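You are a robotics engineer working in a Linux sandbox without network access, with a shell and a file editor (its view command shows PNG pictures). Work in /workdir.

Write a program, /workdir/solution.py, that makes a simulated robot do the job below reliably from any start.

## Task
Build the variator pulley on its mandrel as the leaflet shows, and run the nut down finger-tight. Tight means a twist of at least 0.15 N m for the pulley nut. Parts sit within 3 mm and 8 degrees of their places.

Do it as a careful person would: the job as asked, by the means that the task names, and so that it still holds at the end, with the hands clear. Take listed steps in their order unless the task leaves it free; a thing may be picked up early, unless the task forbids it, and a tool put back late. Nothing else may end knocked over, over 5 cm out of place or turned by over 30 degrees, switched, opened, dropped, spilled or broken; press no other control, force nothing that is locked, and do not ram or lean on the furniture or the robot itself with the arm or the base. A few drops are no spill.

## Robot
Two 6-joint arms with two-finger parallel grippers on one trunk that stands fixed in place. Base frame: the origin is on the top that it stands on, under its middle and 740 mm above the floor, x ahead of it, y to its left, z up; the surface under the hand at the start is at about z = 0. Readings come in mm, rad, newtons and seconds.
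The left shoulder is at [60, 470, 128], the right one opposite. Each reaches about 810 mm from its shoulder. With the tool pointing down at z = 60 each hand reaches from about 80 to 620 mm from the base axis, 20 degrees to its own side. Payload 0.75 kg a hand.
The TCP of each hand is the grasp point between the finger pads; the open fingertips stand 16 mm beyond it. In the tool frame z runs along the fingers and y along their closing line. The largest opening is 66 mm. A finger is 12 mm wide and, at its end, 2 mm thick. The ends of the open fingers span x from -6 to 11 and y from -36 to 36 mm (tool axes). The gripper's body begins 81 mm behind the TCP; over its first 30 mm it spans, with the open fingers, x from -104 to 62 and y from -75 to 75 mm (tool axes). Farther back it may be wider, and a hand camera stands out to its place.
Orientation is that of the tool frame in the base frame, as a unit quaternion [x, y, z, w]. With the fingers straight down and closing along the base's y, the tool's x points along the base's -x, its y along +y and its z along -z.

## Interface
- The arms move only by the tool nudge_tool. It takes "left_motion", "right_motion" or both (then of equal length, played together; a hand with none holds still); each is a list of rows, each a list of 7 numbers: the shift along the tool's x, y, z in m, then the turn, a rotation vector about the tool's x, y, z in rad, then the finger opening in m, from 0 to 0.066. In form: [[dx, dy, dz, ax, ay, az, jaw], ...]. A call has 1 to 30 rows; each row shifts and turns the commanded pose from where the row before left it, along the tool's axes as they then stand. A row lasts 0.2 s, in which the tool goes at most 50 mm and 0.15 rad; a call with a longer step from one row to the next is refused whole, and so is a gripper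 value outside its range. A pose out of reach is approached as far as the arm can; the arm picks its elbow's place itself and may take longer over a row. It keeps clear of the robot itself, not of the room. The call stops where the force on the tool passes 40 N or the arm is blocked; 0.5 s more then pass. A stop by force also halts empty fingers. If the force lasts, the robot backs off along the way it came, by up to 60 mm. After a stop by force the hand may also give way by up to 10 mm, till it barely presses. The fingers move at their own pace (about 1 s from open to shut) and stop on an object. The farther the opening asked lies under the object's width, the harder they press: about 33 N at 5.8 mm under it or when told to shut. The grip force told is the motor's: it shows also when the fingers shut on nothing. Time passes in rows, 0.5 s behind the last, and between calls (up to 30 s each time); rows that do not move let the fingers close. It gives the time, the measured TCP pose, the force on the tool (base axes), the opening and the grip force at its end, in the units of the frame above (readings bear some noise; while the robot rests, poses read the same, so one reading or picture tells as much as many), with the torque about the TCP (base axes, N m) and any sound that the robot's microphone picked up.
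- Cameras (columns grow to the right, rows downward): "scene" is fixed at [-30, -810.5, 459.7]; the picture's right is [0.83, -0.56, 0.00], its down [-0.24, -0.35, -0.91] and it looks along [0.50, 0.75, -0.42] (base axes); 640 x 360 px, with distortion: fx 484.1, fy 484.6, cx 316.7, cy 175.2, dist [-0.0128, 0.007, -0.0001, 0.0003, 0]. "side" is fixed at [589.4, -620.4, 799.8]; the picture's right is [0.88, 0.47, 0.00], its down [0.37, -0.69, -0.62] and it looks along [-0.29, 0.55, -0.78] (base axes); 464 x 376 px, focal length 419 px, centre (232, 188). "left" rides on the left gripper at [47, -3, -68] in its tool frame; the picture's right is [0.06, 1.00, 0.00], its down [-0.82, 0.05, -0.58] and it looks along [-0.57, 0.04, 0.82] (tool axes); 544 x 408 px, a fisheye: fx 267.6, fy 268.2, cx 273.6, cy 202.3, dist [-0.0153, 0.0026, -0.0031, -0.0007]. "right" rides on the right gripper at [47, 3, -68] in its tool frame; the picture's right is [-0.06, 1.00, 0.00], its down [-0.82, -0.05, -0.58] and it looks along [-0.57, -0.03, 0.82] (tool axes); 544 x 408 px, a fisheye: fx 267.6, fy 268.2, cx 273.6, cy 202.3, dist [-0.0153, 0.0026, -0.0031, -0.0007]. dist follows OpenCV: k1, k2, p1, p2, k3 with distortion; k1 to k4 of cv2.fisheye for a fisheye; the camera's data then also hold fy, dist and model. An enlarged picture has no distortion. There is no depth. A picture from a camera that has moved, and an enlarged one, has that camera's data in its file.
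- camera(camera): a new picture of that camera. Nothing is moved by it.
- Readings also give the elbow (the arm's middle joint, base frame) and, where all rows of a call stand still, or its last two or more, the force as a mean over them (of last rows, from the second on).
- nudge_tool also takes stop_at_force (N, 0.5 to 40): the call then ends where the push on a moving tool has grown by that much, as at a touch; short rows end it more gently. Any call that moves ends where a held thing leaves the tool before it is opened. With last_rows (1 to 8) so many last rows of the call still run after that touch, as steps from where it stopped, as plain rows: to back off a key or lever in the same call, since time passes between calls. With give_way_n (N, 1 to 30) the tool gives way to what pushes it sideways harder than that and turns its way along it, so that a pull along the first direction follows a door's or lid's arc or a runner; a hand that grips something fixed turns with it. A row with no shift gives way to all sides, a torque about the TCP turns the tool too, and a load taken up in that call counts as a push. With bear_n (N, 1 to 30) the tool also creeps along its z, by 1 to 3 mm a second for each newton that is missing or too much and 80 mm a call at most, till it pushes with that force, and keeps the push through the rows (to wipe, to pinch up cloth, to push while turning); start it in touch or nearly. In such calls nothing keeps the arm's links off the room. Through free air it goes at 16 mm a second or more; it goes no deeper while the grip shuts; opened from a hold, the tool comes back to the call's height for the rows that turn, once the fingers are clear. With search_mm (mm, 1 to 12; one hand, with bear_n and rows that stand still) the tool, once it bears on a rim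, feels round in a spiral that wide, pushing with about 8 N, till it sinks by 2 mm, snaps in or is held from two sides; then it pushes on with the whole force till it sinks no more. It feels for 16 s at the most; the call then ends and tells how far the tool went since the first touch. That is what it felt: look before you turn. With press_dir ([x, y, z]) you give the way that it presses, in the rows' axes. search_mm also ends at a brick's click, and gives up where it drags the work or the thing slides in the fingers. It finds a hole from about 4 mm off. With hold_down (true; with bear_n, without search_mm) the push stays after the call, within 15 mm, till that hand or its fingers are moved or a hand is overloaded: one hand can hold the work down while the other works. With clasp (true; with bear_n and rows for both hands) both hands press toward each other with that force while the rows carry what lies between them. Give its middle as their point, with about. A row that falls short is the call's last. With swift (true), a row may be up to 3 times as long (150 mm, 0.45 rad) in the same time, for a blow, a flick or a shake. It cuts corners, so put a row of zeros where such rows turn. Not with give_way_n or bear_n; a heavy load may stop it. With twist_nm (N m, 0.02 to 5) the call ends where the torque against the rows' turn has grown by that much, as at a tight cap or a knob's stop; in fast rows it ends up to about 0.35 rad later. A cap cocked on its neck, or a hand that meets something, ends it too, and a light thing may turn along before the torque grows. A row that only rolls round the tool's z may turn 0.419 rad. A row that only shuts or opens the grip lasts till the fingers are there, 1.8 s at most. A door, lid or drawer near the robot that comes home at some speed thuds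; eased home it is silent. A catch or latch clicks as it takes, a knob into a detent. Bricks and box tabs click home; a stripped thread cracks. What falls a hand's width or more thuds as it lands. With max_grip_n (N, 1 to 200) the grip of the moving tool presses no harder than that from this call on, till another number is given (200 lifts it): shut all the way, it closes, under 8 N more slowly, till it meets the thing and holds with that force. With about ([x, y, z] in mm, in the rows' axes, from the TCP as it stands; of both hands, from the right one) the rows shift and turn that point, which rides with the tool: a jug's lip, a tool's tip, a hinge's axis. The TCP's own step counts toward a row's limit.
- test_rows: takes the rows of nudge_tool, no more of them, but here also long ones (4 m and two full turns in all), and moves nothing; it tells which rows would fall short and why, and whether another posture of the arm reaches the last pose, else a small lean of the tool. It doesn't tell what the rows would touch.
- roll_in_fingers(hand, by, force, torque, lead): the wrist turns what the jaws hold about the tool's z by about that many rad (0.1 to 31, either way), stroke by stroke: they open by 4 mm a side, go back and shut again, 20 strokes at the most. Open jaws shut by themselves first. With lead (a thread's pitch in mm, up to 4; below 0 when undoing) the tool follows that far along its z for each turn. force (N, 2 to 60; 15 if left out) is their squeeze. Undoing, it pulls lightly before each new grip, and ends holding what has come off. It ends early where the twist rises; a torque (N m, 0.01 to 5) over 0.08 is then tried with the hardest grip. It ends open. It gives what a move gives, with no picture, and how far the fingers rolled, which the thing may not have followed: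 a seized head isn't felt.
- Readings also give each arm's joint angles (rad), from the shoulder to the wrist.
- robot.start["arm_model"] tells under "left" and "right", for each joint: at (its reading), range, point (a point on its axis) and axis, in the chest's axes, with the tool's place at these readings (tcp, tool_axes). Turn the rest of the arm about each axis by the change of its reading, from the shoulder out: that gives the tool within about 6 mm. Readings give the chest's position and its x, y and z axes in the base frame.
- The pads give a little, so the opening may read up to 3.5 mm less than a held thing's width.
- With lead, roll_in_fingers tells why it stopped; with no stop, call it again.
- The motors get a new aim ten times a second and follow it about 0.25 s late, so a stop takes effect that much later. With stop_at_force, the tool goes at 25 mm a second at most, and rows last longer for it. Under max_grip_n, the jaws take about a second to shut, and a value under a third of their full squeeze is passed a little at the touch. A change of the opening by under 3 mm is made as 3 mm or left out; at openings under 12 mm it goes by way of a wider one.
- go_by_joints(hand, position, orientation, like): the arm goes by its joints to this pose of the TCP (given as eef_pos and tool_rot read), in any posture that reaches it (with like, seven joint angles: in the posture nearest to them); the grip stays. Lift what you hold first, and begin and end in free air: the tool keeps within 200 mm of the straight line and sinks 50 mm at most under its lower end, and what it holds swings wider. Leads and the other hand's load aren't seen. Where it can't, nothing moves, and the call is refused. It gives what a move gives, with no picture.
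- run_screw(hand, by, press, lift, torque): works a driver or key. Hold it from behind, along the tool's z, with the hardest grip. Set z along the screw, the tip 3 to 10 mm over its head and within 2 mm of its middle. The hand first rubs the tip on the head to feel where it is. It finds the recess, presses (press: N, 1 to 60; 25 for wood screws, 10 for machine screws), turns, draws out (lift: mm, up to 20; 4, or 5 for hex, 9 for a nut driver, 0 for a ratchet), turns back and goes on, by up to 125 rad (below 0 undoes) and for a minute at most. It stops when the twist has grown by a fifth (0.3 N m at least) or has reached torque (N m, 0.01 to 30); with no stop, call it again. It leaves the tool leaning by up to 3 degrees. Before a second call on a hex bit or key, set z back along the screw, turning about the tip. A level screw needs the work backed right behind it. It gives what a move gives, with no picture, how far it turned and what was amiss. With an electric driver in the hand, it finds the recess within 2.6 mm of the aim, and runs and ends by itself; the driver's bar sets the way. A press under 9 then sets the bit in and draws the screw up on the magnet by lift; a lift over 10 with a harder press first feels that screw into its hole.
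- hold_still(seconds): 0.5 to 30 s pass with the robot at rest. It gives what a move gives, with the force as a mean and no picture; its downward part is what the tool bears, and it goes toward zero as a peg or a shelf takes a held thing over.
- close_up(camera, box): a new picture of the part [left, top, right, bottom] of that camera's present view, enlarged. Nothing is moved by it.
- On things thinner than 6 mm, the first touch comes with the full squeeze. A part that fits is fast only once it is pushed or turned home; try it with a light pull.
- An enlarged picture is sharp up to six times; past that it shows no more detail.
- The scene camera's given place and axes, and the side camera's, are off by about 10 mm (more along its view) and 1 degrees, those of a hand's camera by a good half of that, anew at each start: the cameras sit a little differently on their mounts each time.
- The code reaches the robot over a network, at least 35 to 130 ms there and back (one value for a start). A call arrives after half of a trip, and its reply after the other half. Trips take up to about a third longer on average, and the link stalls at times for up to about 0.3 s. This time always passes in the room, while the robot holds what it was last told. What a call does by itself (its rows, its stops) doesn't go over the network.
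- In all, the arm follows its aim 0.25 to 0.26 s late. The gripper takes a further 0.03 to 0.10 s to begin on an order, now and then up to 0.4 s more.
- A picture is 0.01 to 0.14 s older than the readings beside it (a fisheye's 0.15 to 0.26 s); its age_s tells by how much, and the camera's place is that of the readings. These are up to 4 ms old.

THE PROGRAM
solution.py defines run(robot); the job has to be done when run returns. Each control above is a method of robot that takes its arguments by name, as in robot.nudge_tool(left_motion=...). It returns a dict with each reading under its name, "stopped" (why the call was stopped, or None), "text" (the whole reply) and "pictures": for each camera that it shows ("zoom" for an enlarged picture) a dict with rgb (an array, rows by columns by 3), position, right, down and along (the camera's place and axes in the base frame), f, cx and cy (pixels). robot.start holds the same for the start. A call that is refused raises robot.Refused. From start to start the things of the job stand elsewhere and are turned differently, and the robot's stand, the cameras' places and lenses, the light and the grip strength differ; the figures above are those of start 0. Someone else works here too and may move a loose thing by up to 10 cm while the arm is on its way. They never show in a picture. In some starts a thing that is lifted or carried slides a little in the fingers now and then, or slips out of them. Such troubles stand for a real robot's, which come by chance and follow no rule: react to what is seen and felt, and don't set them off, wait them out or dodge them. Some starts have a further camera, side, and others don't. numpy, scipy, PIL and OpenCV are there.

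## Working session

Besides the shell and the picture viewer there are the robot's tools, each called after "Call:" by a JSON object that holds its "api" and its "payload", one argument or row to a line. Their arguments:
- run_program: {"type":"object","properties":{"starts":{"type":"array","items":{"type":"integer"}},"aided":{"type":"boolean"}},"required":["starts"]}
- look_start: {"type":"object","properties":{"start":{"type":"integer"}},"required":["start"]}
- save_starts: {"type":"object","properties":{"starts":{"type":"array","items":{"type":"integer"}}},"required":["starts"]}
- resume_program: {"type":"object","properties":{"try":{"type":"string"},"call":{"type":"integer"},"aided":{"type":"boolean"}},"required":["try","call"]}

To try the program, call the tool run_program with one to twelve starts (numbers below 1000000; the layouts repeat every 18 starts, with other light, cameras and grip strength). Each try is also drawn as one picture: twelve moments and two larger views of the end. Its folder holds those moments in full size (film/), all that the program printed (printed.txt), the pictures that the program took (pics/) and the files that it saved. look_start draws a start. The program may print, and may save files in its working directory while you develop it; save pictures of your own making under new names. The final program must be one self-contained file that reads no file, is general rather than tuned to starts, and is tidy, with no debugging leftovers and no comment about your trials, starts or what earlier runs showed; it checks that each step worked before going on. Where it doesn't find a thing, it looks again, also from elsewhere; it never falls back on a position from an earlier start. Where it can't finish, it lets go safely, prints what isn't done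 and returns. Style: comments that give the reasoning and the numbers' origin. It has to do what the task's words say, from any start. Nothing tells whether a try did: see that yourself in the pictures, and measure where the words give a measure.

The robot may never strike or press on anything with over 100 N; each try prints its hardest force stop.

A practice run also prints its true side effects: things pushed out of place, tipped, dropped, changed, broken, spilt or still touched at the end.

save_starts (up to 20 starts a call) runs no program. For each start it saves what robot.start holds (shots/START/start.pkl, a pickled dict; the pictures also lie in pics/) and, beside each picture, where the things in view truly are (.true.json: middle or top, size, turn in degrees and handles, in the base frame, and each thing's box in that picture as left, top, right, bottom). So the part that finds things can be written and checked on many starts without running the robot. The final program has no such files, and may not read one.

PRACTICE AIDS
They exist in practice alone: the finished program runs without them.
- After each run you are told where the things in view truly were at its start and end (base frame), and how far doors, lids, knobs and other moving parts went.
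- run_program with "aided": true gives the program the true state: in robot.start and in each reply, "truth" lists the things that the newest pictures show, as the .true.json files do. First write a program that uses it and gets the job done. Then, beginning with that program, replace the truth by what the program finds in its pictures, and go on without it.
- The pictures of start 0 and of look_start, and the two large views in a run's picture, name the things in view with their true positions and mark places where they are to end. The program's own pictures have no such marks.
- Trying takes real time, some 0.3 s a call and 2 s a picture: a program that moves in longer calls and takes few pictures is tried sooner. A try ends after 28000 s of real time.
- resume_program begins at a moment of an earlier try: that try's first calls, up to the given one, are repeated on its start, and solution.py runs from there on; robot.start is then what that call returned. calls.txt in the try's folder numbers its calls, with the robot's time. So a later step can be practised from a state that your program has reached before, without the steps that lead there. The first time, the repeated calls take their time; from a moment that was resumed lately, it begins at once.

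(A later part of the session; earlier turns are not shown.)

```bash
cd /workdir; cat src/g_hand.py src/h_calibrate.py
```

```text
# --------------------------------------------------------------------------
# A hand: an arm with its fingers and its camera.
# --------------------------------------------------------------------------

DOWN = np.diag([-1.0, 1, -1])      # fingers straight down, the camera on the robot's side
SIGHT = unit((-0.22, 0, 1))        # in the tool: the middle of what the camera sees past the fingers
LOOK_TURNS = np.array([spin(Z, way) @ spin(Y, lean * DEG) @ spin(Z, roll - way) @ DOWN
                       for lean, ways in ((0, 1), (15, 8), (30, 12), (45, 12))
                       for way in np.arange(ways) * 2 * math.pi / ways for roll in np.arange(12) * 30 * DEG])


def fit_held(view, kind, tips, expected):
    """One picture can take a near edge for a far one, so a part counts as moved only if that fits clearly better."""
    firm = fit_edges([Sight(view, kind.shape)], expected, [0.6, 0.6, 0.6, 1.5, 1.5, 1.5], tips, reaches=(12, 8, 5, 3, 2))
    rolls = (0, -8, 8, -16, 16, -24, 24) if kind in (FACE, PLATE) else (0,)
    guesses = [turned(tips[:3, 1] * a * DEG, tips[:3, 3]) @ expected @ turned(Z * roll * DEG)
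               for a in (0, -8, 8, -16, 16, -26, 26) for roll in rolls]
    moved = best_fits(view, kind, guesses, [6, 1.5, 6, 3, 6, 5], 7, frame=tips)[0]
    say('   firm %.2f %.0f  moved %.2f %.0f' % (*firm[1:], *moved[1:]))  # DBG
    return moved if moved.support > 1.1 * firm.support + 4 else firm


class Hand(Arm):
    def __init__(self, robot, side):
        start = robot.start
        tool = pose(start[f'{side}_eef_pos'], Rotation.from_quat(start[f'{side}_tool_rot']).as_matrix())
        self.mount = inv(tool) @ stated_pose(start['pictures'][side])
        self.lens = Lens(start['pictures'][side])
        self.load = self.hold = self.grip = None       # the part in the fingers, its pose in the tool, the grip's number
        self.failures = []      # tool poses at which something went wrong
        self.room = self.other = None
        self.parked = False
        super().__init__(robot, side)

    @property
    def camera(self):
        return self.tool @ self.mount

    def look(self, point=None, radius=None):
        """A picture of all that the camera sees, or an enlarged one of a ball round a point."""
        if point is None:
            picture = self.robot.camera(camera=self.side)['pictures'][self.side]
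        else:
            ball = apply(inv(self.camera), point) + radius * np.vstack([np.eye(3), -np.eye(3)])
            pixels = self.lens.pixels(ball)
            low, high = pixels.min(axis=0), pixels.max(axis=0)
            # Boxes under a sixth of the picture show no more, and wide ones come out too stretched.
            half = np.clip(np.max(high - low) / 2, 46, 150)
            middle = np.clip((low + high) / 2, half, self.lens.size - half)
            box = np.int32(np.round(np.r_[middle - half, middle + half])).tolist()
            picture = self.robot.close_up(camera=self.side, box=box)['pictures']['zoom']
        view = View(picture, self.camera)
        view.blockers = apply(self.tool, fingers_shape(self.read('grip_width')).triangles)
        return view

    def set_fingers(self, opening):
        self.opening = opening
        self.send([self.aim] * 3)
        return self.read('grip_width')

    def find_fingers(self):
        """Learn how the camera sits on its mount from how the fingers look in it."""
        sights = []
        for opening in (20, 44):
            shape = fingers_shape(self.set_fingers(opening))
            view = self.look(apply(self.tool, (0, 0, 5)), 40)
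            view.camera, view.blockers = self.mount, NOTHING
            sights.append(Sight(view, shape))
        self.opening = FULL_OPENING
        depth = unit(TIP[:3, 3] - view.eye)
        slid = sorted((view.slide(shape, pose(depth * d), 14) for d in range(-12, 13, 2)), key=lambda s: -s[0])
        fit = max((fit_edges(sights, start, [8, 8, 8, 1, 1, 1], expected=np.eye(4), reaches=(12, 8, 5, 3, 2))
                   for _, start in slid[:4]), key=lambda fit: fit.match)
        if fit.match > 0.5:
            self.mount = inv(fit.pose) @ self.mount
        return fit.match

    def upward(self, q, height):
        """The path straight up from some angles till the TCP is that high, or as far as the joints allow."""
        tool = self.chain.forward(q)
        rise = max(height - tool[2, 3], 0)
        path = (self.chain.reaching(raised(tool, h)) for h in np.linspace(0, rise, math.ceil(rise / 20) + 1)[1:])
        return [q, *itertools.takewhile(self.chain.allows, path)]

    def across(self, start, end):
        """The path by joints between two sets of angles, in steps that fit a row."""
        shift = norm(self.chain.forward(end)[:3, 3] - self.chain.forward(start)[:3, 3])
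        return list(np.linspace(start, end, math.ceil(max(shift / 30, np.abs(end - start).max() / 0.11, 1)) + 1))

    def passes(self, path, heights, margin):
        """Whether hand and load keep that far aside of everything, or well above it."""
        tools = raised(np.array([self.chain.forward(q) for q in path]), margin - PASSING)
        if self.load and heights.overlap(tools, apply(self.hold, self.load.kind.corners), margin).max() > 0:
            return False
        return heights.hand_overlap(tools, max(self.opening, self.read('grip_width')), margin).max() <= 0

    def way(self, start, goal, heights):
        """Three legs from some angles to others: up, across as low as is clear, and down. None if there are none."""
        for margin, height in itertools.product((PASSING, ROOMY), range(0, 340, 15)):
            up, down = self.upward(start, height), self.upward(goal, height)[::-1]
            middle = self.across(up[-1], down[0])
            if self.chain.allows(np.array(middle[1:]), 0.3).all() and self.passes(middle, heights, margin):
                return [up[1:], middle[1:], down[1:]]
        return None

    @property
    def parking(self):
        """In front of the arm's own shoulder, out of the other hand's way."""
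        return pose(self.chain.shoulder * (1, 1, 0) + (240, 0, 270), DOWN)

    def park(self):
        self.route(self.parking)
        self.parked = True

    def travel(self, tool):
        if not self.other.parked:
            self.other.park()
        self.parked = False
        self.route(tool)

    def route(self, tool):
        goal, heights = self.chain.reaching(tool), self.room.heights(self.load)
        legs = self.way(self.q, goal, heights)
        if not legs:
            by = self.chain.reaching(self.parking)
            there, onward = self.way(self.q, by, heights), self.way(by, goal, heights)
            if not (there and onward):
                raise Setback('there is no clear way')
            legs = there + onward
        legs = [leg for leg in legs if leg]
        for leg in legs:
            self.drive(leg, rest=2 * (leg is legs[-1]), learn=leg is legs[-1])
            if norm(self.tool[:3, 3] - self.chain.forward(leg[-1])[:3, 3]) > 15:
                raise Setback(f'the {self.side} hand fell short')

    def drive(self, path, **options):
        if not self.follow(path, **options):
            raise Setback(f"the {self.side} hand was stopped: {self.reply['stopped'] or 'out of reach'}")

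    def move(self, tool):
        """Go straight to a pose close by."""
        start, step = self.tool, difference(tool, self.tool)
        count = math.ceil(max(norm(step[:3]) / 12, norm(step[3:]) / 0.06, 1))
        self.drive([self.chain.reaching(displaced(start, step * (i + 1) / count)) for i in range(count)], rest=1)

    def height_over(self, tool):
        return self.tool[2, 3] - tool[2, 3]

    def creep(self, tool, tolerance):
        """Come down to just above a pose in ever shorter steps, each of which mends the last one's error."""
        for attempt in range(3):
            if attempt:
                self.move(raised(tool, 10))
            for _ in range(8):
                height, aside = self.height_over(tool), norm((self.tool - tool)[:2, 3])
                say('   creep %.1f %.2f' % (height, aside))  # DBG
                if height < 1.2 or (height < 4 and aside < tolerance):
                    break
                self.move(raised(tool, max(0.5 * height - 1, 0)))
            if aside < 1.6 * tolerance:
                return

    def sink(self, tool, beyond):
        """Go down to a pose, and a little beyond, without feedback, so that what is met can guide the hand.

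        The arm gives by 1 mm for 1.5 N, and its friction reads as up to 5 N. So a step that falls
        short under a greater force than that has met something. Tells how high over the pose it ends.
        """
        aim = height = self.height_over(tool)
        last = None
        while height > 1 - beyond and height - aim < 12:
            step = np.clip(aim + beyond, 1.5, 5)
            aim -= step
            q = self.chain.reaching(raised(tool, aim))
            self.drive([q], learn=False, start=last)
            last, before, height = q, height, self.height_over(tool)
            say('   sink %.1f' % aim, (self.tool - tool)[:3, 3], self.read('contact_force'))  # DBG
            if before - height < 0.6 * step and self.read('contact_force')[2] > (8 if aim > 0.1 - beyond else 6):
                break
        return height

    def wiggle(self, tool, shifts):
        """Rub about under a light push, so that a part that stands on an edge finds its opening."""
        middle = raised(tool, self.height_over(tool) - 3)
        self.drive([self.chain.reaching(pose(shift) @ middle) for shift in [*shifts, np.zeros(3)]], learn=False)
        say('   wiggle', (self.tool - tool)[:3, 3], self.read('contact_force'))  # DBG

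    def holds(self, width, wider=0):
        """Whether the fingers stand as they would on something that wide; the pads give by up to 3.5 mm."""
        return -5 < self.read('grip_width') - width < 1.5 + wider

    def inspect_load(self):
        """See how the part lies in the fingers: as it was taken, or slid along them, tipped or rolled between them."""
        kind, tips, expected = self.load.kind, self.tool @ pose(TIP[:3, 3]), self.tool @ self.hold
        view = self.look(apply(expected, kind.middle), kind.radius + 8)
        dump_hold(view, self, kind, tips, expected)  # DBG
        fit = fit_held(view, kind, tips, expected)
        hold = inv(self.tool) @ kind.equivalent(fit.pose, expected)
        say('  hold', round(fit.match, 2), round(fit.support), difference(hold, self.hold) / [1, 1, 1, DEG, DEG, DEG], self.read('grip_width'))  # DBG
        keep('hold', view, [(kind.shape, fit.pose)])  # DBG
        if fit.match > 0.5:
            self.hold = hold
        return fit.match > 0.5

    def would_see(self, tool, points):
        """The share of some points that the camera would see from a pose, past the fingers and their load."""
        camera = tool @ self.mount
        hiding = np.concatenate([fingers_shape(self.read('grip_width')).triangles, apply(self.hold, self.load.kind.shape.triangles)])
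        rays = points - camera[:3, 3]
        free = first_hit(camera[:3, 3], unit(rays), apply(tool, hiding)) > np.linalg.norm(rays, axis=1)
        return np.mean(free & self.lens.shows(self.lens.pixels(apply(inv(camera), points)), 12))

    def viewpoints(self, point, distance, without=None):
        """Poses from which the camera sees a point from so far, and how awkward each is."""
        sights = LOOK_TURNS @ SIGHT
        tools = pose(point - distance * sights - LOOK_TURNS @ self.mount[:3, 3], LOOK_TURNS)
        heights = self.room.heights(without)
        line = self.mount[:3, 3] + np.arange(0, distance - 45, 6)[:, None] * SIGHT
        free = np.maximum(heights.hand_overlap(tools, FULL_OPENING, 2 * PASSING), heights.overlap(tools, line, ROOMY)) <= 0
        return tools, np.where(free, self.chain.strain(tools), np.inf), sights


# --------------------------------------------------------------------------
# The joints read a few degrees off. Pictures of the mandrel from several
# postures tell by how much, and at the same time where the mandrel stands.
# --------------------------------------------------------------------------

OFFSET_SPREAD = np.array([1.0, 0.6, 0.6, 2.5, 2.5, 2.5]) * DEG
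MOUNT_SPREAD = np.array([0.7, 0.7, 0.7, 0.3 * DEG, 0.3 * DEG, 0.3 * DEG])     # left after find_fingers
SIGHTING_SPREAD = np.array([0.6, 0.6, 0.6, 0.2 * DEG, 0.2 * DEG, 0.2 * DEG])


class Calibration:
    def __init__(self, hands, mandrel):
        self.hands, self.mandrel = hands, mandrel
        self.mounts = [hand.mount for hand in hands]
        self.sightings = []      # (hand's number, its joint readings, the mandrel's middle in its camera)

    def solve(self):
        def misfits(x):
            joints, mounts = x[3:].reshape(2, -1, 6)
            middle = upright((x[0], x[1], self.mandrel.kind.middle[2]), x[2])
            seen = [difference(self.hands[i].chain.forward(angles + joints[i])
                               @ displaced(self.mounts[i], mounts[i]) @ there, middle) / SIGHTING_SPREAD
                    for i, angles, there in self.sightings]
            return np.r_[np.ravel(seen), np.ravel(joints / OFFSET_SPREAD), np.ravel(mounts / MOUNT_SPREAD)]

        start = np.r_[self.mandrel.pose[:2, 3], heading(self.mandrel.pose[:, 0]), np.zeros(24)]
        x = least_squares(misfits, start, loss='soft_l1', x_scale='jac').x
        self.mandrel.pose = upright((x[0], x[1], 0), x[2])
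        for hand, mount, joints, step in zip(self.hands, self.mounts, *x[3:].reshape(2, -1, 6)):
            hand.chain.offsets, hand.mount = joints, displaced(mount, step)
        return misfits(x)

    def sight(self, hand, first):
        mandrel = self.mandrel
        view = hand.look(mandrel.middle - Z * 20, 140 if first else 95)
        depth = unit(mandrel.middle - view.eye)
        guesses = [pose(depth * d) @ mandrel.pose @ turned(Z * yaw * DEG)
                   for d in ((-24, -16, -8, 0, 8, 16, 24) if first else (-8, 0, 8)) for yaw in (-6, -3, 0, 3, 6)]
        fit = best_fits(view, MANDREL, guesses, [40, 40, 40, 4, 4, 4], 65 if first else 25)[0]
        fit = fit_edges([Sight(view, MANDREL.shape)], fit.pose, [30, 30, 30, 4, 4, 4])
        say('sight', hand.side, round(fit.match, 2), difference(fit.pose, mandrel.pose) / [1, 1, 1, DEG, DEG, DEG])  # DBG
        if fit.match < 0.6:
            return False
        self.sightings.append((self.hands.index(hand), hand.angles,
                               inv(view.camera) @ fit.pose @ pose(mandrel.kind.middle)))
        self.solve()
        return True

    def run(self, hand, wanted=5):
        """Look from postures that are easy and unlike each other."""
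        tried, good = [], 0
        while good < wanted and len(tried) < 3 * wanted:
            tools, strain, _ = hand.viewpoints(self.mandrel.middle - Z * 20, 225 if good else 270, self.mandrel)
            for earlier in tried:
                alike = np.sum(tools[:, :3, :3] * earlier, axis=(1, 2))
                strain = strain + 3 * np.exp(2 * (alike - 3))
            tried.append(tools[strain.argmin(), :3, :3])
            with contextlib.suppress(Setback):
                hand.travel(tools[strain.argmin()])
                good += self.sight(hand, first=not good)
        return good >= 3
```

```bash
cd /workdir; cat src/i_chart.py src/j_lookout.py
```

```text
# --------------------------------------------------------------------------
# Wide pictures laid flat on the table, to see roughly where things are.
# --------------------------------------------------------------------------

CELL, CHART_Z = 2, 10.0    # mm; the plane is at half a small part's height
CELLS = np.stack(np.meshgrid(*(c + np.arange(0, e, CELL) for c, e in zip(CORNER, EXTENT)), CHART_Z, indexing='ij'),
                 axis=-1)[:, :, 0]
UNSEEN, TABLE, WOOD, BLUE, RED, BRASS, GREY, WHITE = range(8)
Blob = collections.namedtuple('Blob', 'place size colour doubt')


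def disc(radius):
    return cv2.getStructuringElement(cv2.MORPH_ELLIPSE, (2 * round(radius / CELL) + 1,) * 2)


def paint(polygons):
    """The cells under polygons given in the base frame."""
    mask = np.zeros(CELLS.shape[:2], np.uint8)
    for corners in np.int32(np.round((polygons[..., :2] - CORNER)[..., ::-1] * 16 / CELL)):
        cv2.fillConvexPoly(mask, corners, 1, shift=4)
    return mask


class Chart:
    def __init__(self, hand):
        if hand.read('grip_width') < FULL_OPENING - 3:
            hand.set_fingers(FULL_OPENING)
        self.hand, self.angles, self.view = hand, hand.angles, hand.look()
        self.lay_flat()

    def lay_flat(self):
        """Sort each cell by its colour. Colours count against the table's, which takes out the light's cast."""
        hand, view = self.hand, self.view
        tool = hand.chain.forward(self.angles + hand.chain.offsets)
        view.camera = tool @ hand.mount
        view.blockers = apply(tool, fingers_shape(FULL_OPENING).triangles)
        pixels = view.pixels(CELLS)
        fingers = np.zeros(view.rgb.shape[:2], np.uint8)
        for side in (-1, 1):    # each finger hides its outline and the picture's corner below it
            outline = view.pixels(apply(tool, np.vstack([finger_ring(FULL_OPENING, side, b) for b in range(0, 71, 10)])))
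            outline = np.vstack([outline, view.lens.size * (0.5 + side / 2, 1), view.lens.size * (0.5 + side / 4, 1)])
            cv2.fillConvexPoly(fingers, cv2.convexHull(np.int32(outline)), 1)
        self.steepness = -unit(CELLS - view.eye)[..., 2]
        seen = view.lens.shows(pixels) & (self.steepness > 0.5) & (lookup(cv2.dilate(fingers, np.ones((15, 15))), pixels) == 0)
        tone = lookup(np.log(cv2.GaussianBlur(np.float32(view.rgb), (0, 0), 0.8) + 6), pixels)
        pale = (tone[..., 0] + tone[..., 2]) / 2 - tone[..., 1]       # how little green there is in it
        tone -= np.median(tone[seen & (pale <= np.percentile(pale[seen], 35))], axis=0)
        pale, warm = (tone[..., 0] + tone[..., 2]) / 2 - tone[..., 1], tone[..., 0] - tone[..., 2]
        # Stains on the table are pale by up to 0.07, bare metal and paper by 0.15 to 0.2.
        self.colours = np.select([~seen, (pale > 0.3) & (warm > 0.5), (warm > 0.35) & (pale < 0.05), warm > 0.33,
                                  (warm < -0.35) & (tone[..., 0] < 0.3), pale < 0.1, tone[..., 1] > 0.2],
                                 [UNSEEN, RED, BRASS, WOOD, BLUE, TABLE, WHITE], GREY)

    def covered(self, triangles):
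        """The cells that these triangles stand in front of."""
        eye = self.view.eye
        drop = np.maximum(eye[2] - triangles[..., 2:], 40)
        return paint(eye + (triangles - eye) * (eye[2] - CHART_Z) / drop)

    def blobs(self, known):
        """Patches that are neither the table, a tray nor one of the known things."""
        free = cv2.dilate(self.covered(known), disc(6)) == 0
        near_edge = cv2.dilate(np.uint8((self.colours == UNSEEN) | ~free), disc(2)) > 0
        for colour, mask in ((RED, self.colours == RED), (BRASS, self.colours == BRASS), (GREY, self.colours >= GREY)):
            mask = cv2.morphologyEx(cv2.morphologyEx(np.uint8(mask & free), cv2.MORPH_CLOSE, disc(2)), cv2.MORPH_OPEN, disc(2))
            count, labels, stats, middles = cv2.connectedComponentsWithStats(mask)
            for i in range(1, count):
                area, size = stats[i, 4] * CELL ** 2, int(stats[i, 2:4].max()) * CELL
                # From a guide seen end on to the sliding face seen aslant; stains and cracks are long and thin.
                if area > max(110, 0.25 * size ** 2) and size < 170:
                    cell = tuple(np.int32(np.round(middles[i][::-1])))
                    doubt = (1 - self.steepness[cell]) + near_edge[labels == i].any() + 2 * (area < 170)
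                    yield Blob(CELLS[cell], size, colour, doubt)


def mosaic(charts, hiding=NOTHING):
    """Each cell's colour from the chart that sees it most steeply, past what hides it."""
    colours = np.array([np.where(cv2.dilate(chart.covered(hiding), disc(6)), UNSEEN, chart.colours) for chart in charts])
    best = np.argmax(np.where(colours == UNSEEN, 0, [chart.steepness for chart in charts]), axis=0)
    return np.take_along_axis(colours, best[None], 0)[0]


def find_pattern(mask, pattern, yaws):
    """How well, and at what pose, a pattern of wanted (1) and unwanted (-1) cells fits best."""
    mask = np.float32(mask[::2, ::2])
    offsets = np.stack(np.meshgrid(*[np.arange(-66, 67) * 2 * CELL] * 2, 0, indexing='ij'), axis=-1)[:, :, 0]
    best = 0.0, None
    for yaw in yaws:
        x, y, _ = np.moveaxis(offsets @ spin(Z, yaw), -1, 0)
        weights = np.float32(pattern(x, y))
        score = cv2.filter2D(mask, -1, weights / np.sum(weights > 0), borderType=cv2.BORDER_CONSTANT)
        if score.max() > best[0]:
            best = score.max(), upright(CELLS[::2, ::2].reshape(-1, 3)[score.argmax()] * (1, 1, 0), yaw)
    return best


def base_pattern(x, y):
    """The mandrel's blue base, with the fixed face over its middle."""
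    outside, radius = np.maximum(abs(x) - 64, abs(y) - 74), np.hypot(x, y)
    return 1.0 * ((outside < 0) & (radius > 56)) - (radius < 40) - ((outside > 2) & (outside < 16))


def foot_pattern(x, y):
    """The leaflet's lower margin, with bare table before it and beside it."""
    return (1.0 * ((x > 0) & (x < 24) & (abs(y) < 208)) - ((x < 0) & (x > -20) & (abs(y) < 208))
            - ((x > 0) & (x < 40) & (abs(y) > 220) & (abs(y) < 255)))


def ground_heights(colours, mandrel):
    """Heights of what parts may stand on, and of the walls round the table."""
    trays = cv2.morphologyEx(np.uint8(np.isin(colours, (WOOD, RED, BRASS))), cv2.MORPH_CLOSE, disc(8))
    trays = cv2.morphologyEx(trays, cv2.MORPH_OPEN, disc(12))
    # A tray is 8 mm thick, and its cradles and pockets, 4 mm higher, lie away from its edges.
    ground = trays * np.minimum(7 + 0.25 * CELL * cv2.distanceTransform(trays, cv2.DIST_L2, 5), 12)
    ground = np.maximum(ground, 9.6 * paint(apply(mandrel.pose, rectangle(-65, 65, -75, 75, 0))[None]))
    table = cv2.morphologyEx(np.uint8(colours == TABLE), cv2.MORPH_OPEN, disc(16))
    inside = cv2.fillConvexPoly(np.zeros_like(table), cv2.convexHull(cv2.findNonZero(table)), 1)
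    # Next to the robot the table ends in the open.
    ground[(inside == 0) & (CELLS[..., 0] > 420) | (CELLS[..., 1] > 620)] = 600
    return np.float32(np.kron(ground, np.ones((CELL, CELL))))


# --------------------------------------------------------------------------
# Finding the things, and finding them again.
# --------------------------------------------------------------------------

# Where the hands chart the table from (x, and how far they lean back): high enough to clear the leaflet.
STATIONS = ((340, -18), (320, 0), (190, 0), (110, 22))
LARGE, SMALL = (FACE, PLATE), (BUSH, GUIDE, WASHER, NUT)


class Lookout:
    def __init__(self, hands, room):
        self.hands, self.room = hands, room

    def chart_table(self, y=220):
        charts = []
        for hand in self.hands:
            for x, lean in STATIONS:
                with contextlib.suppress(Setback):
                    hand.travel(pose((x, np.sign(hand.chain.shoulder[1]) * y, 290), spin(Y, lean * DEG) @ DOWN))
                    charts.append(Chart(hand))
        return charts

    def survey(self):
        """Calibrate the hands, and learn where the mandrel, the leaflet, the trays and the parts are."""
        for hand in self.hands:
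            hand.park()
            hand.find_fingers()
        for y in (220, 150, 290):
            charts = self.chart_table(y)
            if charts and self.find_fixtures(charts):
                return self.sweep(charts)
        raise Setback('the mandrel was not found')

    def find_fixtures(self, charts):
        room, rough = self.room, []
        for hand in self.hands:     # until they are calibrated, the two hands' charts don't agree
            own = [chart for chart in charts if chart.hand is hand] or charts
            leaflet = self.find_leaflet(own)
            blue = mosaic(own, triangles_of([leaflet] if leaflet else [])) == BLUE
            rough.append((*find_pattern(blue, base_pattern, np.arange(-90, 90, 5) * DEG), leaflet, hand))
        score, place, room.leaflet, first = max(rough, key=lambda r: r[0])
        say('rough', [(round(float(r[0]), 2), r[1][:2, 3]) for r in rough])  # DBG
        if score < 0.15:
            return False
        room.mandrel = Part(MANDREL, place)
        room.ground = ground_heights(mosaic(charts, triangles_of(room.things())), room.mandrel)
        calibration = Calibration(self.hands, room.mandrel)
        if not (calibration.run(first) and calibration.run(first.other)):
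            return False
        for chart in charts:
            chart.lay_flat()
        room.leaflet = self.find_leaflet(charts)
        room.ground = ground_heights(mosaic(charts, triangles_of(room.things())), room.mandrel)
        return True

    @staticmethod
    def find_leaflet(charts):
        score, place = find_pattern(mosaic(charts) == WHITE, foot_pattern, np.arange(-42, 43, 3) * DEG)
        if score < 0.4:
            return None
        fit = fit_edges([Sight(chart.view, LEAFLET.shape) for chart in charts], place, [15, 15, 1, 0.3, 0.3, 3],
                        reaches=(16, 10, 6, 4))
        return Part(LEAFLET, upright(fit.pose[:3, 3] * (1, 1, 0), heading(fit.pose[:, 0])))

    def missing(self):
        return [kind for kind in KINDS if sum(part.kind is kind for part in self.room.parts) < kind.count]

    def sweep(self, charts):
        """Look closely at what the charts show and the known things don't explain, till no part is missing."""
        room, dismissed = self.room, []
        while self.missing():
            known = np.concatenate([room.stand, triangles_of(room.things())])
            blobs = [blob for chart in charts for blob in chart.blobs(known)
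                     if self.kinds_of(blob) and room.ground_at(blob.place) < 100
                     and all(norm(blob.place - other.place) > 0.4 * min(blob.size, other.size) + 4 for other in dismissed)]
            if not blobs:
                return
            # Large parts first, since their hubs look like small ones.
            blob = min(blobs, key=lambda blob: blob.doubt - 2 * (blob.size > 80) - 0.3 * (blob.colour != GREY))
            if not self.examine(blob.place, blob.size, self.kinds_of(blob)):
                dismissed.append(blob)

    def kinds_of(self, blob):
        kinds = {RED: (ROLLER,), BRASS: (WASHER,)}.get(blob.colour, LARGE * (blob.size > 56) + SMALL * (blob.size < 80))
        return [kind for kind in kinds if kind in self.missing()]

    def visit(self, point, distance, slant, unlike=(), without=None):
        """Take the hand that does it best to where it sees a point at about that slant, from a new side."""
        options = []
        for hand in self.hands:
            tools, cost, sights = hand.viewpoints(point, distance, without)
            cost = cost + ((np.arccos(-sights[:, 2]) / DEG - slant) / 10) ** 2 + 2 * hand.parked
            cost += sum(4 * np.exp(6 * (sights @ earlier - 1)) for earlier in unlike)
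            cost += 0.2 * np.nan_to_num(np.abs(hand.chain.inverse(tools) - hand.q)).max(axis=1)
            options += [(cost[i], hand, tools[i]) for i in np.argsort(cost)[:2] if cost[i] < np.inf]
        for _, hand, tool in sorted(options, key=lambda option: option[0]):
            with contextlib.suppress(Setback):
                hand.travel(tool)
                return hand
        raise Setback('the place cannot be seen')

    def examine(self, place, size, kinds):
        """Find out which part lies at a place, and how. A close call is looked at again from another side."""
        room, sides, best = self.room, [], None
        place = place * (1, 1, 0) + Z * room.ground_at(place)
        for _ in range(3):
            try:
                hand = self.visit(place + Z * 10, 170 if size < 60 else 210, 30, sides)
            except Setback:
                break
            view = hand.look(place + Z * 10, max(size / 2, *(kind.radius for kind in kinds)) + 20)
            sides.append(unit(place - view.eye))
            found = self.identify(view, place, kinds)
            say('examine', place, size, [(kind.name, round(fit.match, 2), round(fit.support)) for fit, kind in found[:3]])  # DBG
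            if not found or found[0][0].match < 0.5:
                break
            fit, kind = found[0]
            rivals = [f.support for f, k in found if k is not kind or kind.mismatch(f.pose, fit.pose)[1] > 25]
            lead = fit.support - max(rivals, default=0)
            if fit.match > 0.6 and fit.support > 65 and (not best or lead > best[0]):
                best = lead, Part(kind, fit.pose)
                if lead > 15:
                    break
        if best:
            room.add(best[1])
        return bool(best)

    def identify(self, view, place, kinds, tilt=2):
        """Fits of these kinds in all ways that they can lie near a place, the best first."""
        near = [thing for thing in self.room.things() if norm(thing.middle - place) < thing.kind.radius + 90]
        hiding, found = triangles_of(near), []
        for kind in kinds:
            taken = [thing.middle for thing in near if thing.kind is kind or thing in self.room.loose(thing.kind)]
            for up in kind.rests:
                guesses = kind.resting(up, place, 10 * DEG)
                lean = max(tilt, 8 * (kind is WASHER))      # the washer may lie on a pocket's rim
                reach = 20 + 0.3 * kind.radius
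                found += [(fit, kind) for fit in best_fits(view, kind, guesses, [reach, reach, 4, lean, lean, 10], reach,
                                                           hiding, keep=3 if len(guesses) > 20 else 2)
                          if all(norm(apply(fit.pose, kind.middle) - middle) > 8 for middle in taken)]
        return sorted(found, key=lambda f: -f[0].support)

    def find_on(self, view, kind, places):
        """Find a part at one of some places off the table, where it may lie aslant."""
        found = [fit for place in places for fit, _ in self.identify(view, place, [kind], tilt=12)[:1]]
        say('find_on', [(round(fit.match, 2), round(fit.support)) for fit in found])  # DBG
        best = max(found, key=lambda fit: fit.support, default=None)
        if best and best.match > 0.65 and best.support > 50:
            keep('find_on', view, [(kind.shape, best.pose)])  # DBG
            self.room.add(Part(kind, best.pose))

    def search_round(self, kind, place):
        """Chart the table round a place from high above, twice if need be, to find a missing part."""
        sides = []
        for _ in range(2):
            if kind in self.missing():
                with contextlib.suppress(Setback):
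                    hand = self.visit(place * (1, 1, 0), 300, 5, sides)
                    sides.append(unit(place - hand.camera[:3, 3]))
                    self.sweep([Chart(hand)])
```

```bash
cd /workdir; cat src/k_stack.py src/l_plan.py
```

```text
# --------------------------------------------------------------------------
# The pulley on its mandrel.
# --------------------------------------------------------------------------

class Seat:
    """A place in the stack's frame, and how far above it a part that comes down first meets something."""

    def __init__(self, kind, placement, entry):
        self.kind, self.pose, self.entry = kind, placement, entry


PLATE_Z = SEAT_Z + BUSH_HEIGHT
WASHER_Z = PLATE_Z + PLATE_HEIGHT
TIGHT_Z = WASHER_Z + WASHER_HEIGHT      # the nut's foot when it is run down
THREAD_Z = 98.2                         # and when it rests on the start of the thread
SEATS = ([Seat(BUSH, pose(Z * SEAT_Z), TIP_Z - SEAT_Z), Seat(FACE, pose(Z * SEAT_Z), BUSH_HEIGHT)]
         # A roller lies across its channel, at the inner end of the slope.
         + [Seat(ROLLER, turned(Z * a * DEG) @ pose((26.8, 0, SEAT_Z + 23.4), spin(X, 90 * DEG)), 9) for a in range(30, 360, 60)]
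         + [Seat(PLATE, pose(Z * PLATE_Z), TIP_Z - PLATE_Z)]
         + [Seat(GUIDE, turned(Z * a * DEG) @ pose((37.1, 0, SEAT_Z + 25.5)), 12.5) for a in range(0, 360, 120)]
         + [Seat(WASHER, pose(Z * WASHER_Z), TIP_Z - WASHER_Z), Seat(NUT, pose(Z * THREAD_Z), TIP_Z - THREAD_Z)])
BARREL = np.array([polar(9, a * DEG, z) for a in range(0, 360, 10) for z in (-5, -2.5, 0, 2.5, 5)])    # a roller's red


class Stack:
    """Its frame stands at the mandrel's foot, with x toward a rib of the sliding face."""

    def __init__(self, room):
        self.room = room
        # As the leaflet draws it, and ahead by the 3 degrees that tightening the nut drags the pulley round.
        self.frame = room.mandrel.pose @ turned(Z * -87 * DEG)

    @property
    def middle(self):
        return apply(self.frame, Z * 70)

    def empty_seats(self, kind=None):
        return [seat for seat in SEATS if kind in (None, seat.kind) and all(part.seat is not seat for part in self.room.parts)]

    def model(self, without=None):
        """Rollers, guides and the nut have play, so they only hide things; their edges would mislead."""
        shape = Shape().add(POST, np.eye(4))
        for part in self.room.built():
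            if part is not without:
                shape.add(part.kind.shape, part.in_frame, edges=part.kind not in (ROLLER, GUIDE, NUT))
        return Kind('stack', 1, shape, [Z], 3)

    def put(self, part, seat, in_frame):
        part.seat, part.in_frame, part.pose = seat, in_frame, self.frame @ in_frame

    def look(self, hand):
        return hand.look(self.middle, 62)

    def locate(self, view, height, hiding=NOTHING, without=None):
        """Set the frame by a picture, so that it is right at that height for the hand that took it."""
        turns = (0, -5, 5, -10, 10, -20, 20) if set(self.room.built(FACE)) - {without} else (0,)
        point, model = apply(self.frame, Z * height), self.model(without)
        fit = best_fits(view, model, [self.frame @ turned(Z * a * DEG) for a in turns],
                        [10, 10, 5, 0.4, 0.4, 6], 12, hiding, keep=2, frame=pose(point))[0]
        say('  stack', round(fit.match, 2), round(fit.support), apply(fit.pose, Z * height) - point, difference(fit.pose, self.frame)[3:] / DEG)  # DBG
        keep('stack', view, [(model.shape, fit.pose)])  # DBG
        if fit.match < 0.5:
            raise Setback('the mandrel does not look as it should')
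        self.frame = upright(apply(fit.pose, Z * height) - Z * height, heading(fit.pose[:, 0]))
        self.room.mandrel.pose[:3, 3] = self.frame[:3, 3]
        for part in self.room.built():
            part.pose = self.frame @ part.in_frame

    def inspect(self, view, part, spread, steps=(np.eye(4),)):
        """Fit a part against the rest, from where it should be or from such steps off it. The pose is told in the frame."""
        dump('inspect', view, self, part)  # DBG
        self.locate(view, part.middle[2])
        hiding = apply(self.frame, self.model(without=part).shape.triangles)
        scale = view.scale(part.middle)
        fit = max((fit_edges([Sight(view, part.kind.shape, hiding)], part.pose @ step, spread, pose(part.middle),
                             reaches=(2.5 * scale, 1.7 * scale, scale, 3, 2)) for step in steps), key=lambda fit: fit.match)
        keep('seated', view, [(part.kind.shape, fit.pose), (self.model(without=part).shape, self.frame)])  # DBG
        if part.kind is ROLLER:     # an empty channel has much the same edges
            barrel = apply(part.pose, BARREL)
            facing = np.sum(unit(view.eye - barrel) * (unit(BARREL * (1, 1, 0)) @ part.pose[:3, :3].T), axis=1) > 0.4
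            seen = barrel[facing & view.sees(barrel, hiding)]
            red, green, _ = lookup(view.tone, view.pixels(seen)[None])[0].T if len(seen) > 10 else np.ones((3, 1))
            say('   red', len(seen), np.percentile(red / green, [10, 50]))  # DBG
            fit = fit._replace(match=fit.match * (np.mean(red > 1.2 * green) > 0.85))
        return fit._replace(pose=inv(self.frame) @ part.kind.equivalent(fit.pose, part.pose))

    def confirms(self, view, part):
        """Whether a picture shows a part in its seat.

        One picture tells little about depth. The post or a rib holds a part sideways, so
        what is off is taken to be its height; only a roller could be off sideways instead.
        """
        kind, seat = part.kind, part.seat.pose
        fit = self.inspect(view, part, [1.5, 1.5, 0.2, 1.5, 1.5, 2] if kind is ROLLER else [0.4, 0.4, 3, 3, 3, 4])
        there = kind.equivalent(fit.pose, seat)
        shift, tilt = kind.mismatch(there, seat)[0], angle_between(there[:3, 2], seat[:3, 2])
        # The plate's notches have to stand over the ribs as closely as the guides' tapered ends ask.
        yaw = abs(heading(there[:, 0])) if kind is PLATE else 0
        say('  SEATED', kind.name, round(fit.match, 2), round(fit.support), round(shift, 1), round(tilt / DEG, 1), difference(there, seat) / [1, 1, 1, DEG, DEG, DEG])  # DBG
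        good = fit.match > 0.6 and (fit.support > 35 or kind is ROLLER) and shift < 3.2 and tilt < 7 * DEG and yaw < 2.2 * DEG
        if good and kind in (PLATE, NUT):
            self.put(part, part.seat, upright(seat[:3, 3], heading(there[:, 0])))
        return good

    def adopt(self, view, kind):
        """Take in a missing part if a picture shows it in an empty seat."""
        for seat in self.empty_seats(kind):
            part = Part(kind, self.frame @ seat.pose)
            self.put(part, seat, seat.pose)
            self.room.parts.append(part)
            with contextlib.suppress(Setback):
                if self.confirms(view, part):
                    return True
            self.room.parts.remove(part)
        return False

    def perches(self, kind):
        """Where a part may have come to rest on the pulley: caught on the post, or lying on top."""
        ring = apply(self.frame, [polar(33, a * DEG) for a in range(30, 360, 60)])
        seat = self.empty_seats(kind)[0]
        foot = seat.pose[2, 3]
        on_post = [] if kind in (ROLLER, GUIDE) else apply(self.frame, Z * np.arange(foot, foot + seat.entry + 4, 8)[:, None])
        return [*on_post, *(ring + Z * self.room.heights().under(ring)[:, None])]


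# --------------------------------------------------------------------------
# Choosing hand and grip. Where no grip does for both picking up and building
# in, the part is set down on the way, to change hands or to be turned.
# --------------------------------------------------------------------------

SPARE, SNUG = 8, 4  # mm by which the fingers open wider than the part: as a rule, and where room is short
HOVER = 25          # mm above a part, or above its place, at which the hand stops to look
STOP_COST = 4.0     # setting a part down is worth as much as leaning the hand by 60 degrees once
SEAT_WEIGHT = 3     # building in is finer work than picking up

# Where no grip has room, the fingers come askew, round their own line or leaning sideways, and open
# wider; and the gripper's body may come closer to things by some leeway.
Skew = collections.namedtuple('Skew', 'turn wider leeway cost')
SQUARE = Skew(np.eye(4), 0, 0, 0)
SKEWS = [Skew(turned(X * lean * DEG, TIP[:3, 3]) @ turned(TIP[:3, 2] * yaw * DEG, TIP[:3, 3]),
              round(abs(lean) / 5 + min(abs(yaw), 25) / 5), 4, 2 + abs(lean) / 5 + abs(yaw) / 15)
         for lean in (0, -15, 15) for yaw in (0, -15, 15, -30, 30)]
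# The cost of the whole way, the part's pose to go by, and the number of the grip.
Pick = collections.namedtuple('Pick', 'cost plan hand placement grip skew')


class Plan:
    def __init__(self, hands, room, part, seat, entry):
        self.hands, self.room, self.part, self.kind, self.seat, self.entry = hands, room, part, part.kind, seat, entry
        self.heights = room.heights(part)

    def efforts(self, hand, places, grips, widths, rise=0, leeway=0):
        """Cost of holding the part at each place, in each of its like poses, with each grip."""
        tools = places[:, None, None] @ self.kind.symmetries[:, None] @ grips
        cost = np.full(tools.shape[:3], np.inf)
        sane = (tools[..., 2, 2] < -0.45) & (abs(tools[..., 2, 1]) < 0.3)    # from above, closing about level
        cost[sane] = np.maximum(hand.chain.strain(tools[sane]), hand.chain.strain(raised(tools[sane], rise + 6)))
        # Higher up the hand may lean where the arm is too short, but no joint may come to its end.
        hover = hand.chain.inverse(raised(tools[sane], max(rise + 20, HOVER + self.kind.radius)))
        cost[sane] += np.where(hand.chain.allows(hover) | np.isnan(hover[:, ELBOW]), 0, np.inf)
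        for width in set(widths):
            free = np.isfinite(cost) & (widths == width)
            if free.any():
                tight = self.heights.hand_overlap(tools[free], width + SNUG, TIGHT, leeway)
                roomy = self.heights.hand_overlap(tools[free], width + SPARE, ROOMY)
                cost[free] += np.where(tight <= self.kind.slack, 0.3 * tight.clip(0) + 0.06 * roomy.clip(0, 10), np.inf)
        for failed in hand.failures:
            cost += 3.0 * ((np.linalg.norm(tools[..., :3, 3] - failed[:3, 3], axis=-1) < 20)
                           & (np.sum(tools[..., :3, :3] * failed[:3, :3], axis=(-1, -2)) > 1 + 2 * math.cos(25 * DEG)))
        return cost

    def for_all_grips(self, places, rise=0, skew=SQUARE):
        grips, widths = self.kind.grips @ skew.turn, self.kind.widths + skew.wider
        return np.array([self.efforts(hand, places, grips, widths, rise, skew.leeway) for hand in self.hands])

    def direct(self):
        """Cost of building the part in, by hand and grip."""
        cost = SEAT_WEIGHT * self.for_all_grips(self.seat[None], self.entry).min(axis=(1, 2))
        cost[:, self.kind.final:] = np.inf
        return cost

    def free_spots(self):
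        """Places on the bare table, closest together where both hands reach."""
        clear = cv2.distanceTransform(np.uint8(self.heights.maps[0] < 1), cv2.DIST_L2, 5)
        grid = np.array(list(itertools.product(range(130, 480, 10), range(-340, 341, 10), [0])))
        room = clear[tuple((grid[:, :2] - CORNER).T)] - self.kind.radius
        reach = np.max([np.linalg.norm(grid - hand.chain.shoulder, axis=1) for hand in self.hands], axis=0)
        spots = []
        for i in np.argsort(reach - 2 * np.minimum(room, 40)):
            if room[i] > 8 and all(norm(grid[i] - spot) > 45 + 0.4 * abs(spot[1]) for spot in spots):
                spots.append(grid[i])
        return spots

    def stops(self):
        """Poses on the table, what it costs from each of them on, and what it costs on from each hand and grip."""
        kind = self.kind
        places = np.concatenate([np.zeros((0, 4, 4))] + [kind.resting(up, spot, 30 * DEG) for spot in self.free_spots()
                                                         for up in kind.rests[:kind.steady]])
        there, onward = self.for_all_grips(places).min(axis=2), self.direct
        for _ in range(4):
            values = STOP_COST + (there + onward[:, None]).min(axis=(0, 2))
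            onward = np.minimum(onward, (there + values[:, None]).min(axis=1, initial=np.inf))
        return places, values, onward

    def first_grip(self, indirect, skew=SQUARE):
        """The cheapest way to begin, straight to the seat or by way of the table."""
        cost = self.for_all_grips(self.part.pose[None], skew=skew)[:, 0] + (self.stops[2] if indirect else self.direct)[:, None]
        cost += np.array([0.3 * hand.parked for hand in self.hands])[:, None, None]
        hand, same, grip = np.unravel_index(cost.argmin(), cost.shape)
        return Pick(cost.min() + skew.cost, self, self.hands[hand], self.part.pose @ self.kind.symmetries[same], grip, skew)

    def as_held(self, hand, places, rise=0):
        """Cost of taking the part, as it is really held, to each place in each of its like poses."""
        return self.efforts(hand, places, inv(hand.hold)[None], self.kind.widths[[hand.grip]], rise)[..., 0]

    def best_stop(self, hand, values):
        """The cost and the pose of the best place to set the held part down, given the cost on from each."""
        places = self.stops[0]
        cost = self.as_held(hand, places) + np.reshape(values, (-1, 1))
        if cost.min(initial=np.inf) == np.inf:
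            return np.inf, None
        stop, same = np.unravel_index(cost.argmin(), cost.shape)
        return cost.min(), places[stop] @ self.kind.symmetries[same]

    def any_stop(self, hand):
        """Somewhere to put the held part; if nothing better offers, as it hangs, on the nearest free spot."""
        cost, place = self.best_stop(hand, 0)
        if cost < np.inf:
            return place
        place = hand.tool @ hand.hold
        spot = min(self.free_spots(), key=lambda spot: norm(spot - place[:3, 3]))
        corners = apply(place, self.kind.corners)
        return pose(spot - np.r_[corners[:, :2].mean(axis=0), corners[:, 2].min()]) @ place

    def destination(self, hand, regrip):
        """Where to take the held part, and whether that is its seat."""
        cost = SEAT_WEIGHT * self.as_held(hand, self.seat[None], self.entry)[0]
        if regrip or hand.grip >= self.kind.final:
            cost += np.inf
        if cost.min() > STOP_COST:
            by_stop, place = self.best_stop(hand, self.stops[1])
            if by_stop < cost.min():
                return place, False
        if cost.min() == np.inf:
            return self.any_stop(hand), False
        return self.seat @ self.kind.symmetries[cost.argmin()], True
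```

```bash
cd /workdir; cat src/m_nut.py; sed -n 1,140p src/n_job.py
```

```text
# --------------------------------------------------------------------------
# Running the nut down, in strokes of the hand's last joint.
# --------------------------------------------------------------------------

PITCH = 1.25            # of the M12 fine thread
STROKE = 240 * DEG      # four flats; it fits the joint's range wherever the flats stand
SEATED_TWIST = 0.12     # N m that end a fast stroke; the twist rises by as much again before the hand stands
TIGHT_TWIST = 0.27      # N m over the joint's friction: well above the 0.15 asked, as it is read to about 0.05
LEAST_TWIST = 0.18      # will do where a weak grip is pried open before that
LOOSE_GRIP = 30         # mm; the fingers pass the nut's corners by 4 mm a side


class NutRunner:
    def __init__(self, hands, stack):
        self.hands, self.stack = hands, stack
        self.hand = self.tool = None
        self.frictions = [0.05]     # the torque that is read at the end of free strokes
        self.stage, self.twist = self.run_down, 0.0

    @property
    def nut(self):
        return self.stack.room.built(NUT)[0]

    @property
    def gap(self):
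        """Between the nut and the washer."""
        return self.nut.in_frame[2, 3] - TIGHT_Z

    def measure(self, hand):
        """See how high the nut stands and where its flats are."""
        steps = [upright(Z * z, a * DEG) for z in (0, -2, 2) for a in (0, -20, 20)]
        fit = self.stack.inspect(self.stack.look(hand), self.nut, [0.4, 0.4, 3, 1, 1, 15], steps)
        say('  NUT', round(fit.match, 2), round(fit.support), round(self.gap, 2), fit.pose[:3, 3] - Z * TIGHT_Z, difference(fit.pose, self.nut.in_frame)[3:] / DEG)  # DBG
        if fit.match < 0.55:
            raise Setback('it cannot be made out')
        self.stack.put(self.nut, self.nut.seat, upright(Z * fit.pose[2, 3], heading(fit.pose[:, 0])))

    def on_flats(self, hand, roll):
        """The tool's pose on the pair of flats for which the last joint is nearest to that angle."""
        return min(self.nut.pose @ NUT.symmetries @ NUT.grips[0],
                   key=lambda tool: abs(hand.chain.reaching(tool)[ROLL] - roll))

    @contextlib.contextmanager
    def gripped(self, roll):
        """Hold the nut, with the last joint near that angle, and let go of it whatever happens."""
        hand = self.hand = min(self.hands, key=lambda hand: (hand.chain.strain(raised(self.on_flats(hand, 0), 10)),
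                                                             norm(self.nut.middle - hand.chain.shoulder)))
        hand.opening = LOOSE_GRIP
        hand.travel(raised(self.on_flats(hand, roll), 26))
        self.measure(hand)
        tool = self.on_flats(hand, roll)
        hand.creep(raised(tool, 4), 0.8)
        if hand.sink(tool, 0) > 3:
            raise Setback('the fingers met something')
        try:
            hand.set_fingers(0)
            say('  nut grip', hand.read('grip_width'), hand.read('finger_force'), (hand.tool - tool)[:3, 3])  # DBG
            if not hand.holds(NUT.widths[0]):
                raise Setback('the fingers missed it')
            self.tool, before = raised(tool, hand.height_over(tool)), hand.q[ROLL]
            yield hand
            angle = hand.q[ROLL] - before
            drop = min(PITCH * angle / (2 * math.pi), max(self.gap, 0))
            self.stack.put(self.nut, self.nut.seat, self.nut.in_frame @ upright(-Z * drop, -angle))
        finally:
            stopped = hand.reply['stopped']
            hand.set_fingers(LOOSE_GRIP)
            if stopped:
                hand.resynchronise()

    def turn(self, angles, push=0, **options):
        """Take the hand along the thread, clockwise by these angles from where it took hold."""
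        path = [raised(turned(-Z * a, self.nut.middle) @ self.tool, -push - PITCH * a / (2 * math.pi)) for a in angles]
        free = self.hand.follow([self.hand.chain.reaching(tool) for tool in path], learn=False, **options)
        say('  turn', round(angles[-1] / DEG), round(difference(self.tool, self.hand.tool)[5] / DEG), (self.hand.reply['stopped'] or '')[:70], (self.hand.tool - path[-1])[:3, 3], self.hand.read('grip_width'), self.hand.read('contact_force'), self.hand.read('wrist_torque'))  # DBG
        return free

    def run_down(self):
        """One fast stroke; at half the speed when the nut is about to seat. A push of 3 mm, some 5 N, starts the thread."""
        with self.gripped(-STROKE / 2) as hand:
            stroke = STROKE if self.gap > 1.2 else STROKE / 2
            if self.turn(np.linspace(0, stroke, 31)[1:], 3 * (self.gap > THREAD_Z - TIGHT_Z - 1.5), twist_nm=SEATED_TWIST):
                self.frictions.append(hand.read('wrist_torque')[2])
            else:
                self.stage = self.tighten

    def tighten(self):
        """Turn on in small steps till the twist is there, or till the flats begin to pry the fingers open."""
        with self.gripped(-STROKE / 4) as hand:
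            width, friction, twists = hand.read('grip_width'), np.clip(np.median(self.frictions), 0, 0.15), [0, 0]
            for angle in np.arange(4, 90, 4) * DEG:
                if not self.turn([angle], rest=3):
                    break
                twists.append(hand.read('wrist_torque')[2] - friction)
                if np.mean(twists[-2:]) > TIGHT_TWIST or hand.read('grip_width') > width + 0.5:
                    break
        self.twist = np.convolve(twists, [0.5, 0.5]).max()
        say('  TWIST', round(self.twist, 2), friction, round(self.gap, 2))  # DBG
        if self.twist > LEAST_TWIST:
            self.stage = self.back_off if self.gap > 1.5 else None
        elif self.twist < SEATED_TWIST:
            self.stage = self.run_down

    def back_off(self):
        """The nut binds before it is down: undo a stroke, to start afresh."""
        with self.gripped(STROKE / 2):
            self.turn(np.linspace(0, -STROKE, 31)[1:], twist_nm=2 * TIGHT_TWIST)
        self.stage = self.run_down


# --------------------------------------------------------------------------
# The job.
# --------------------------------------------------------------------------

ATTEMPTS = 16       # at one seat; setting a part down on the way, and looking for it, count as one each
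MISSES = 2          # with one grip, before the part is set down to be taken anew
STROKES = 36        # at the nut, which needs about a dozen


class GivenUp(Exception):
    """Nothing is left to try."""


class Job:
    def __init__(self, robot):
        self.hands = [Hand(robot, 'left'), Hand(robot, 'right')]
        self.room = Room([hand.chain for hand in self.hands])
        for hand, other in zip(self.hands, self.hands[::-1]):
            hand.room, hand.other = self.room, other
        self.lookout, self.stack = Lookout(self.hands, self.room), None
        self.last_seen = None       # where a part went missing
        self.misses = 0             # how often the part in the hand has failed to go in

    def run(self):
        self.lookout.survey()
        self.stack = Stack(self.room)
        say('survey', self.hands[0].reply['t'], [(p.kind.name, p.middle) for p in self.room.parts], self.room.mandrel.pose[:3, 3], [h.chain.offsets / DEG for h in self.hands])  # DBG
        pickle.dump(dict(ground=cv2.imencode('.png', np.uint16(self.room.ground * 10))[1], things=[(p.kind.name, p.pose) for p in self.room.things()], offsets=[h.chain.offsets for h in self.hands]), open('room.pkl', 'wb'))  # DBG
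        runner, attempts = NutRunner(self.hands, self.stack), collections.Counter()
        while runner.stage:
            seat = next(iter(self.stack.empty_seats()), None)
            attempts[seat] += 1
            if attempts[seat] > (ATTEMPTS if seat else STROKES):
                raise GivenUp(f'the {seat.kind.name} could not be built in' if seat else 'the nut could not be tightened')
            try:
                if seat:
                    self.advance(seat)
                else:
                    runner.stage()
            except Setback as setback:
                print(f'{(seat.kind if seat else NUT).name}: {setback}')
                say('SETBACK', setback)  # DBG
                self.recover()
        print(f'The pulley is built, and the nut is down and tight with about {runner.twist:.2f} N m.')
        say('DONE', round(runner.twist, 2), round(runner.gap, 2))  # DBG

    def advance(self, seat):
        """Do the next thing that a seat needs."""
        hand = next((hand for hand in self.hands if hand.load), None)
        if hand:
            self.deliver(hand, seat)
        elif self.last_seen is not None or not self.room.loose(seat.kind):
            self.search(seat.kind)
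        else:
            self.deliver(self.pick(seat), seat)

    def recover(self):
        """Take note of a part that has left the fingers, and lift the hands clear."""
        for hand in self.hands:
            if not hand.parked:
                hand.resynchronise()
                if hand.load and hand.set_fingers(0) < 1:
                    self.abandon(hand)
                with contextlib.suppress(Setback):
                    hand.move(raised(hand.tool, np.clip(170 - hand.tool[2, 3], 10, 50)))

    def withdraw(self):
        """Put down what is still held, and take the hands away from the work."""
        for hand in sorted(self.hands, key=lambda hand: not hand.load):
            for _ in range(4):
                try:
                    if hand.load:
                        self.set_down(hand, self.plan(hand.load, SEATS[0]).any_stop(hand))
                    hand.park()
                    break
                except Setback:
                    self.recover()

    def lose(self, part, place):
        self.room.parts.remove(part)
        self.last_seen = place

    def abandon(self, hand):
        """Open the hand, and count its part as missing."""
        self.lose(hand.load, hand.tool[:3, 3])
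        hand.set_fingers(max(hand.load.kind.widths[hand.grip], hand.read('grip_width')) + SPARE)
        hand.load = None

    def search(self, kind):
        """Look for a missing part: first round the place where it was last, then everywhere."""
        near, self.last_seen = self.last_seen, None
        say('search', kind.name, near)  # DBG
        if near is not None:
            if norm((near - self.stack.middle)[:2]) < 70:
                self.search_stack(kind)
            self.lookout.search_round(kind, near)
        for y in (220, 140, 320):
            if kind in self.lookout.missing() and not self.room.loose(kind):
                self.lookout.sweep(self.lookout.chart_table(y))
                self.search_stack(kind)
        if kind in self.lookout.missing() and not self.room.loose(kind):
            raise GivenUp(f'no {kind.name} was found')

    def search_stack(self, kind):
        """A part that is lost over the pulley may have fallen into a seat, or lie on top."""
        stack, sides = self.stack, []
        for slant in (10, 35):
            if kind in self.lookout.missing():
                with contextlib.suppress(Setback):
                    view = stack.look(self.lookout.visit(stack.middle, 190, slant, sides))
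                    sides.append(unit(stack.middle - view.eye))
                    if not stack.adopt(view, kind):
                        self.lookout.find_on(view, kind, stack.perches(kind))

    def plan(self, part, seat):
        return Plan(self.hands, self.room, part, self.stack.frame @ seat.pose, seat.entry)

    def choose(self, seat):
        """The part to fetch for a seat, and how: straight if one can be, else by way of the table."""
        parts = self.room.loose(seat.kind)
        in_the_way = [part for part in parts if norm((part.middle - self.stack.middle)[:2]) < 56]
        plans = [self.plan(part, seat) for part in in_the_way or parts]
        picks = [plan.first_grip(False) for plan in plans]
        if min(pick.cost for pick in picks) > STOP_COST:
            for plan in plans[1:]:
                plan.stops = plans[0].stops     # they differ only in the little room that each part takes
            picks += [plan.first_grip(True) for plan in plans]
        if min(pick.cost for pick in picks) > 3 * STOP_COST:
            picks += [plan.first_grip(True, skew) for plan in plans for skew in SKEWS]
        pick = min(picks, key=lambda pick: pick.cost)
        if pick.cost == np.inf:
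            self.lose(pick.plan.part, pick.plan.part.middle)    # perhaps it doesn't lie as it seemed to
            raise Setback('no grip on it is within reach')
        say('choose', seat.kind.name, round(pick.cost, 1), pick.hand.side, pick.grip, 'skew', rotvec(pick.skew.turn) / DEG, pick.plan.part.middle, max(h.reply['t'] for h in self.hands))  # DBG
        return pick

    def pick(self, seat):
        _, plan, hand, placement, grip, skew = self.choose(seat)
```

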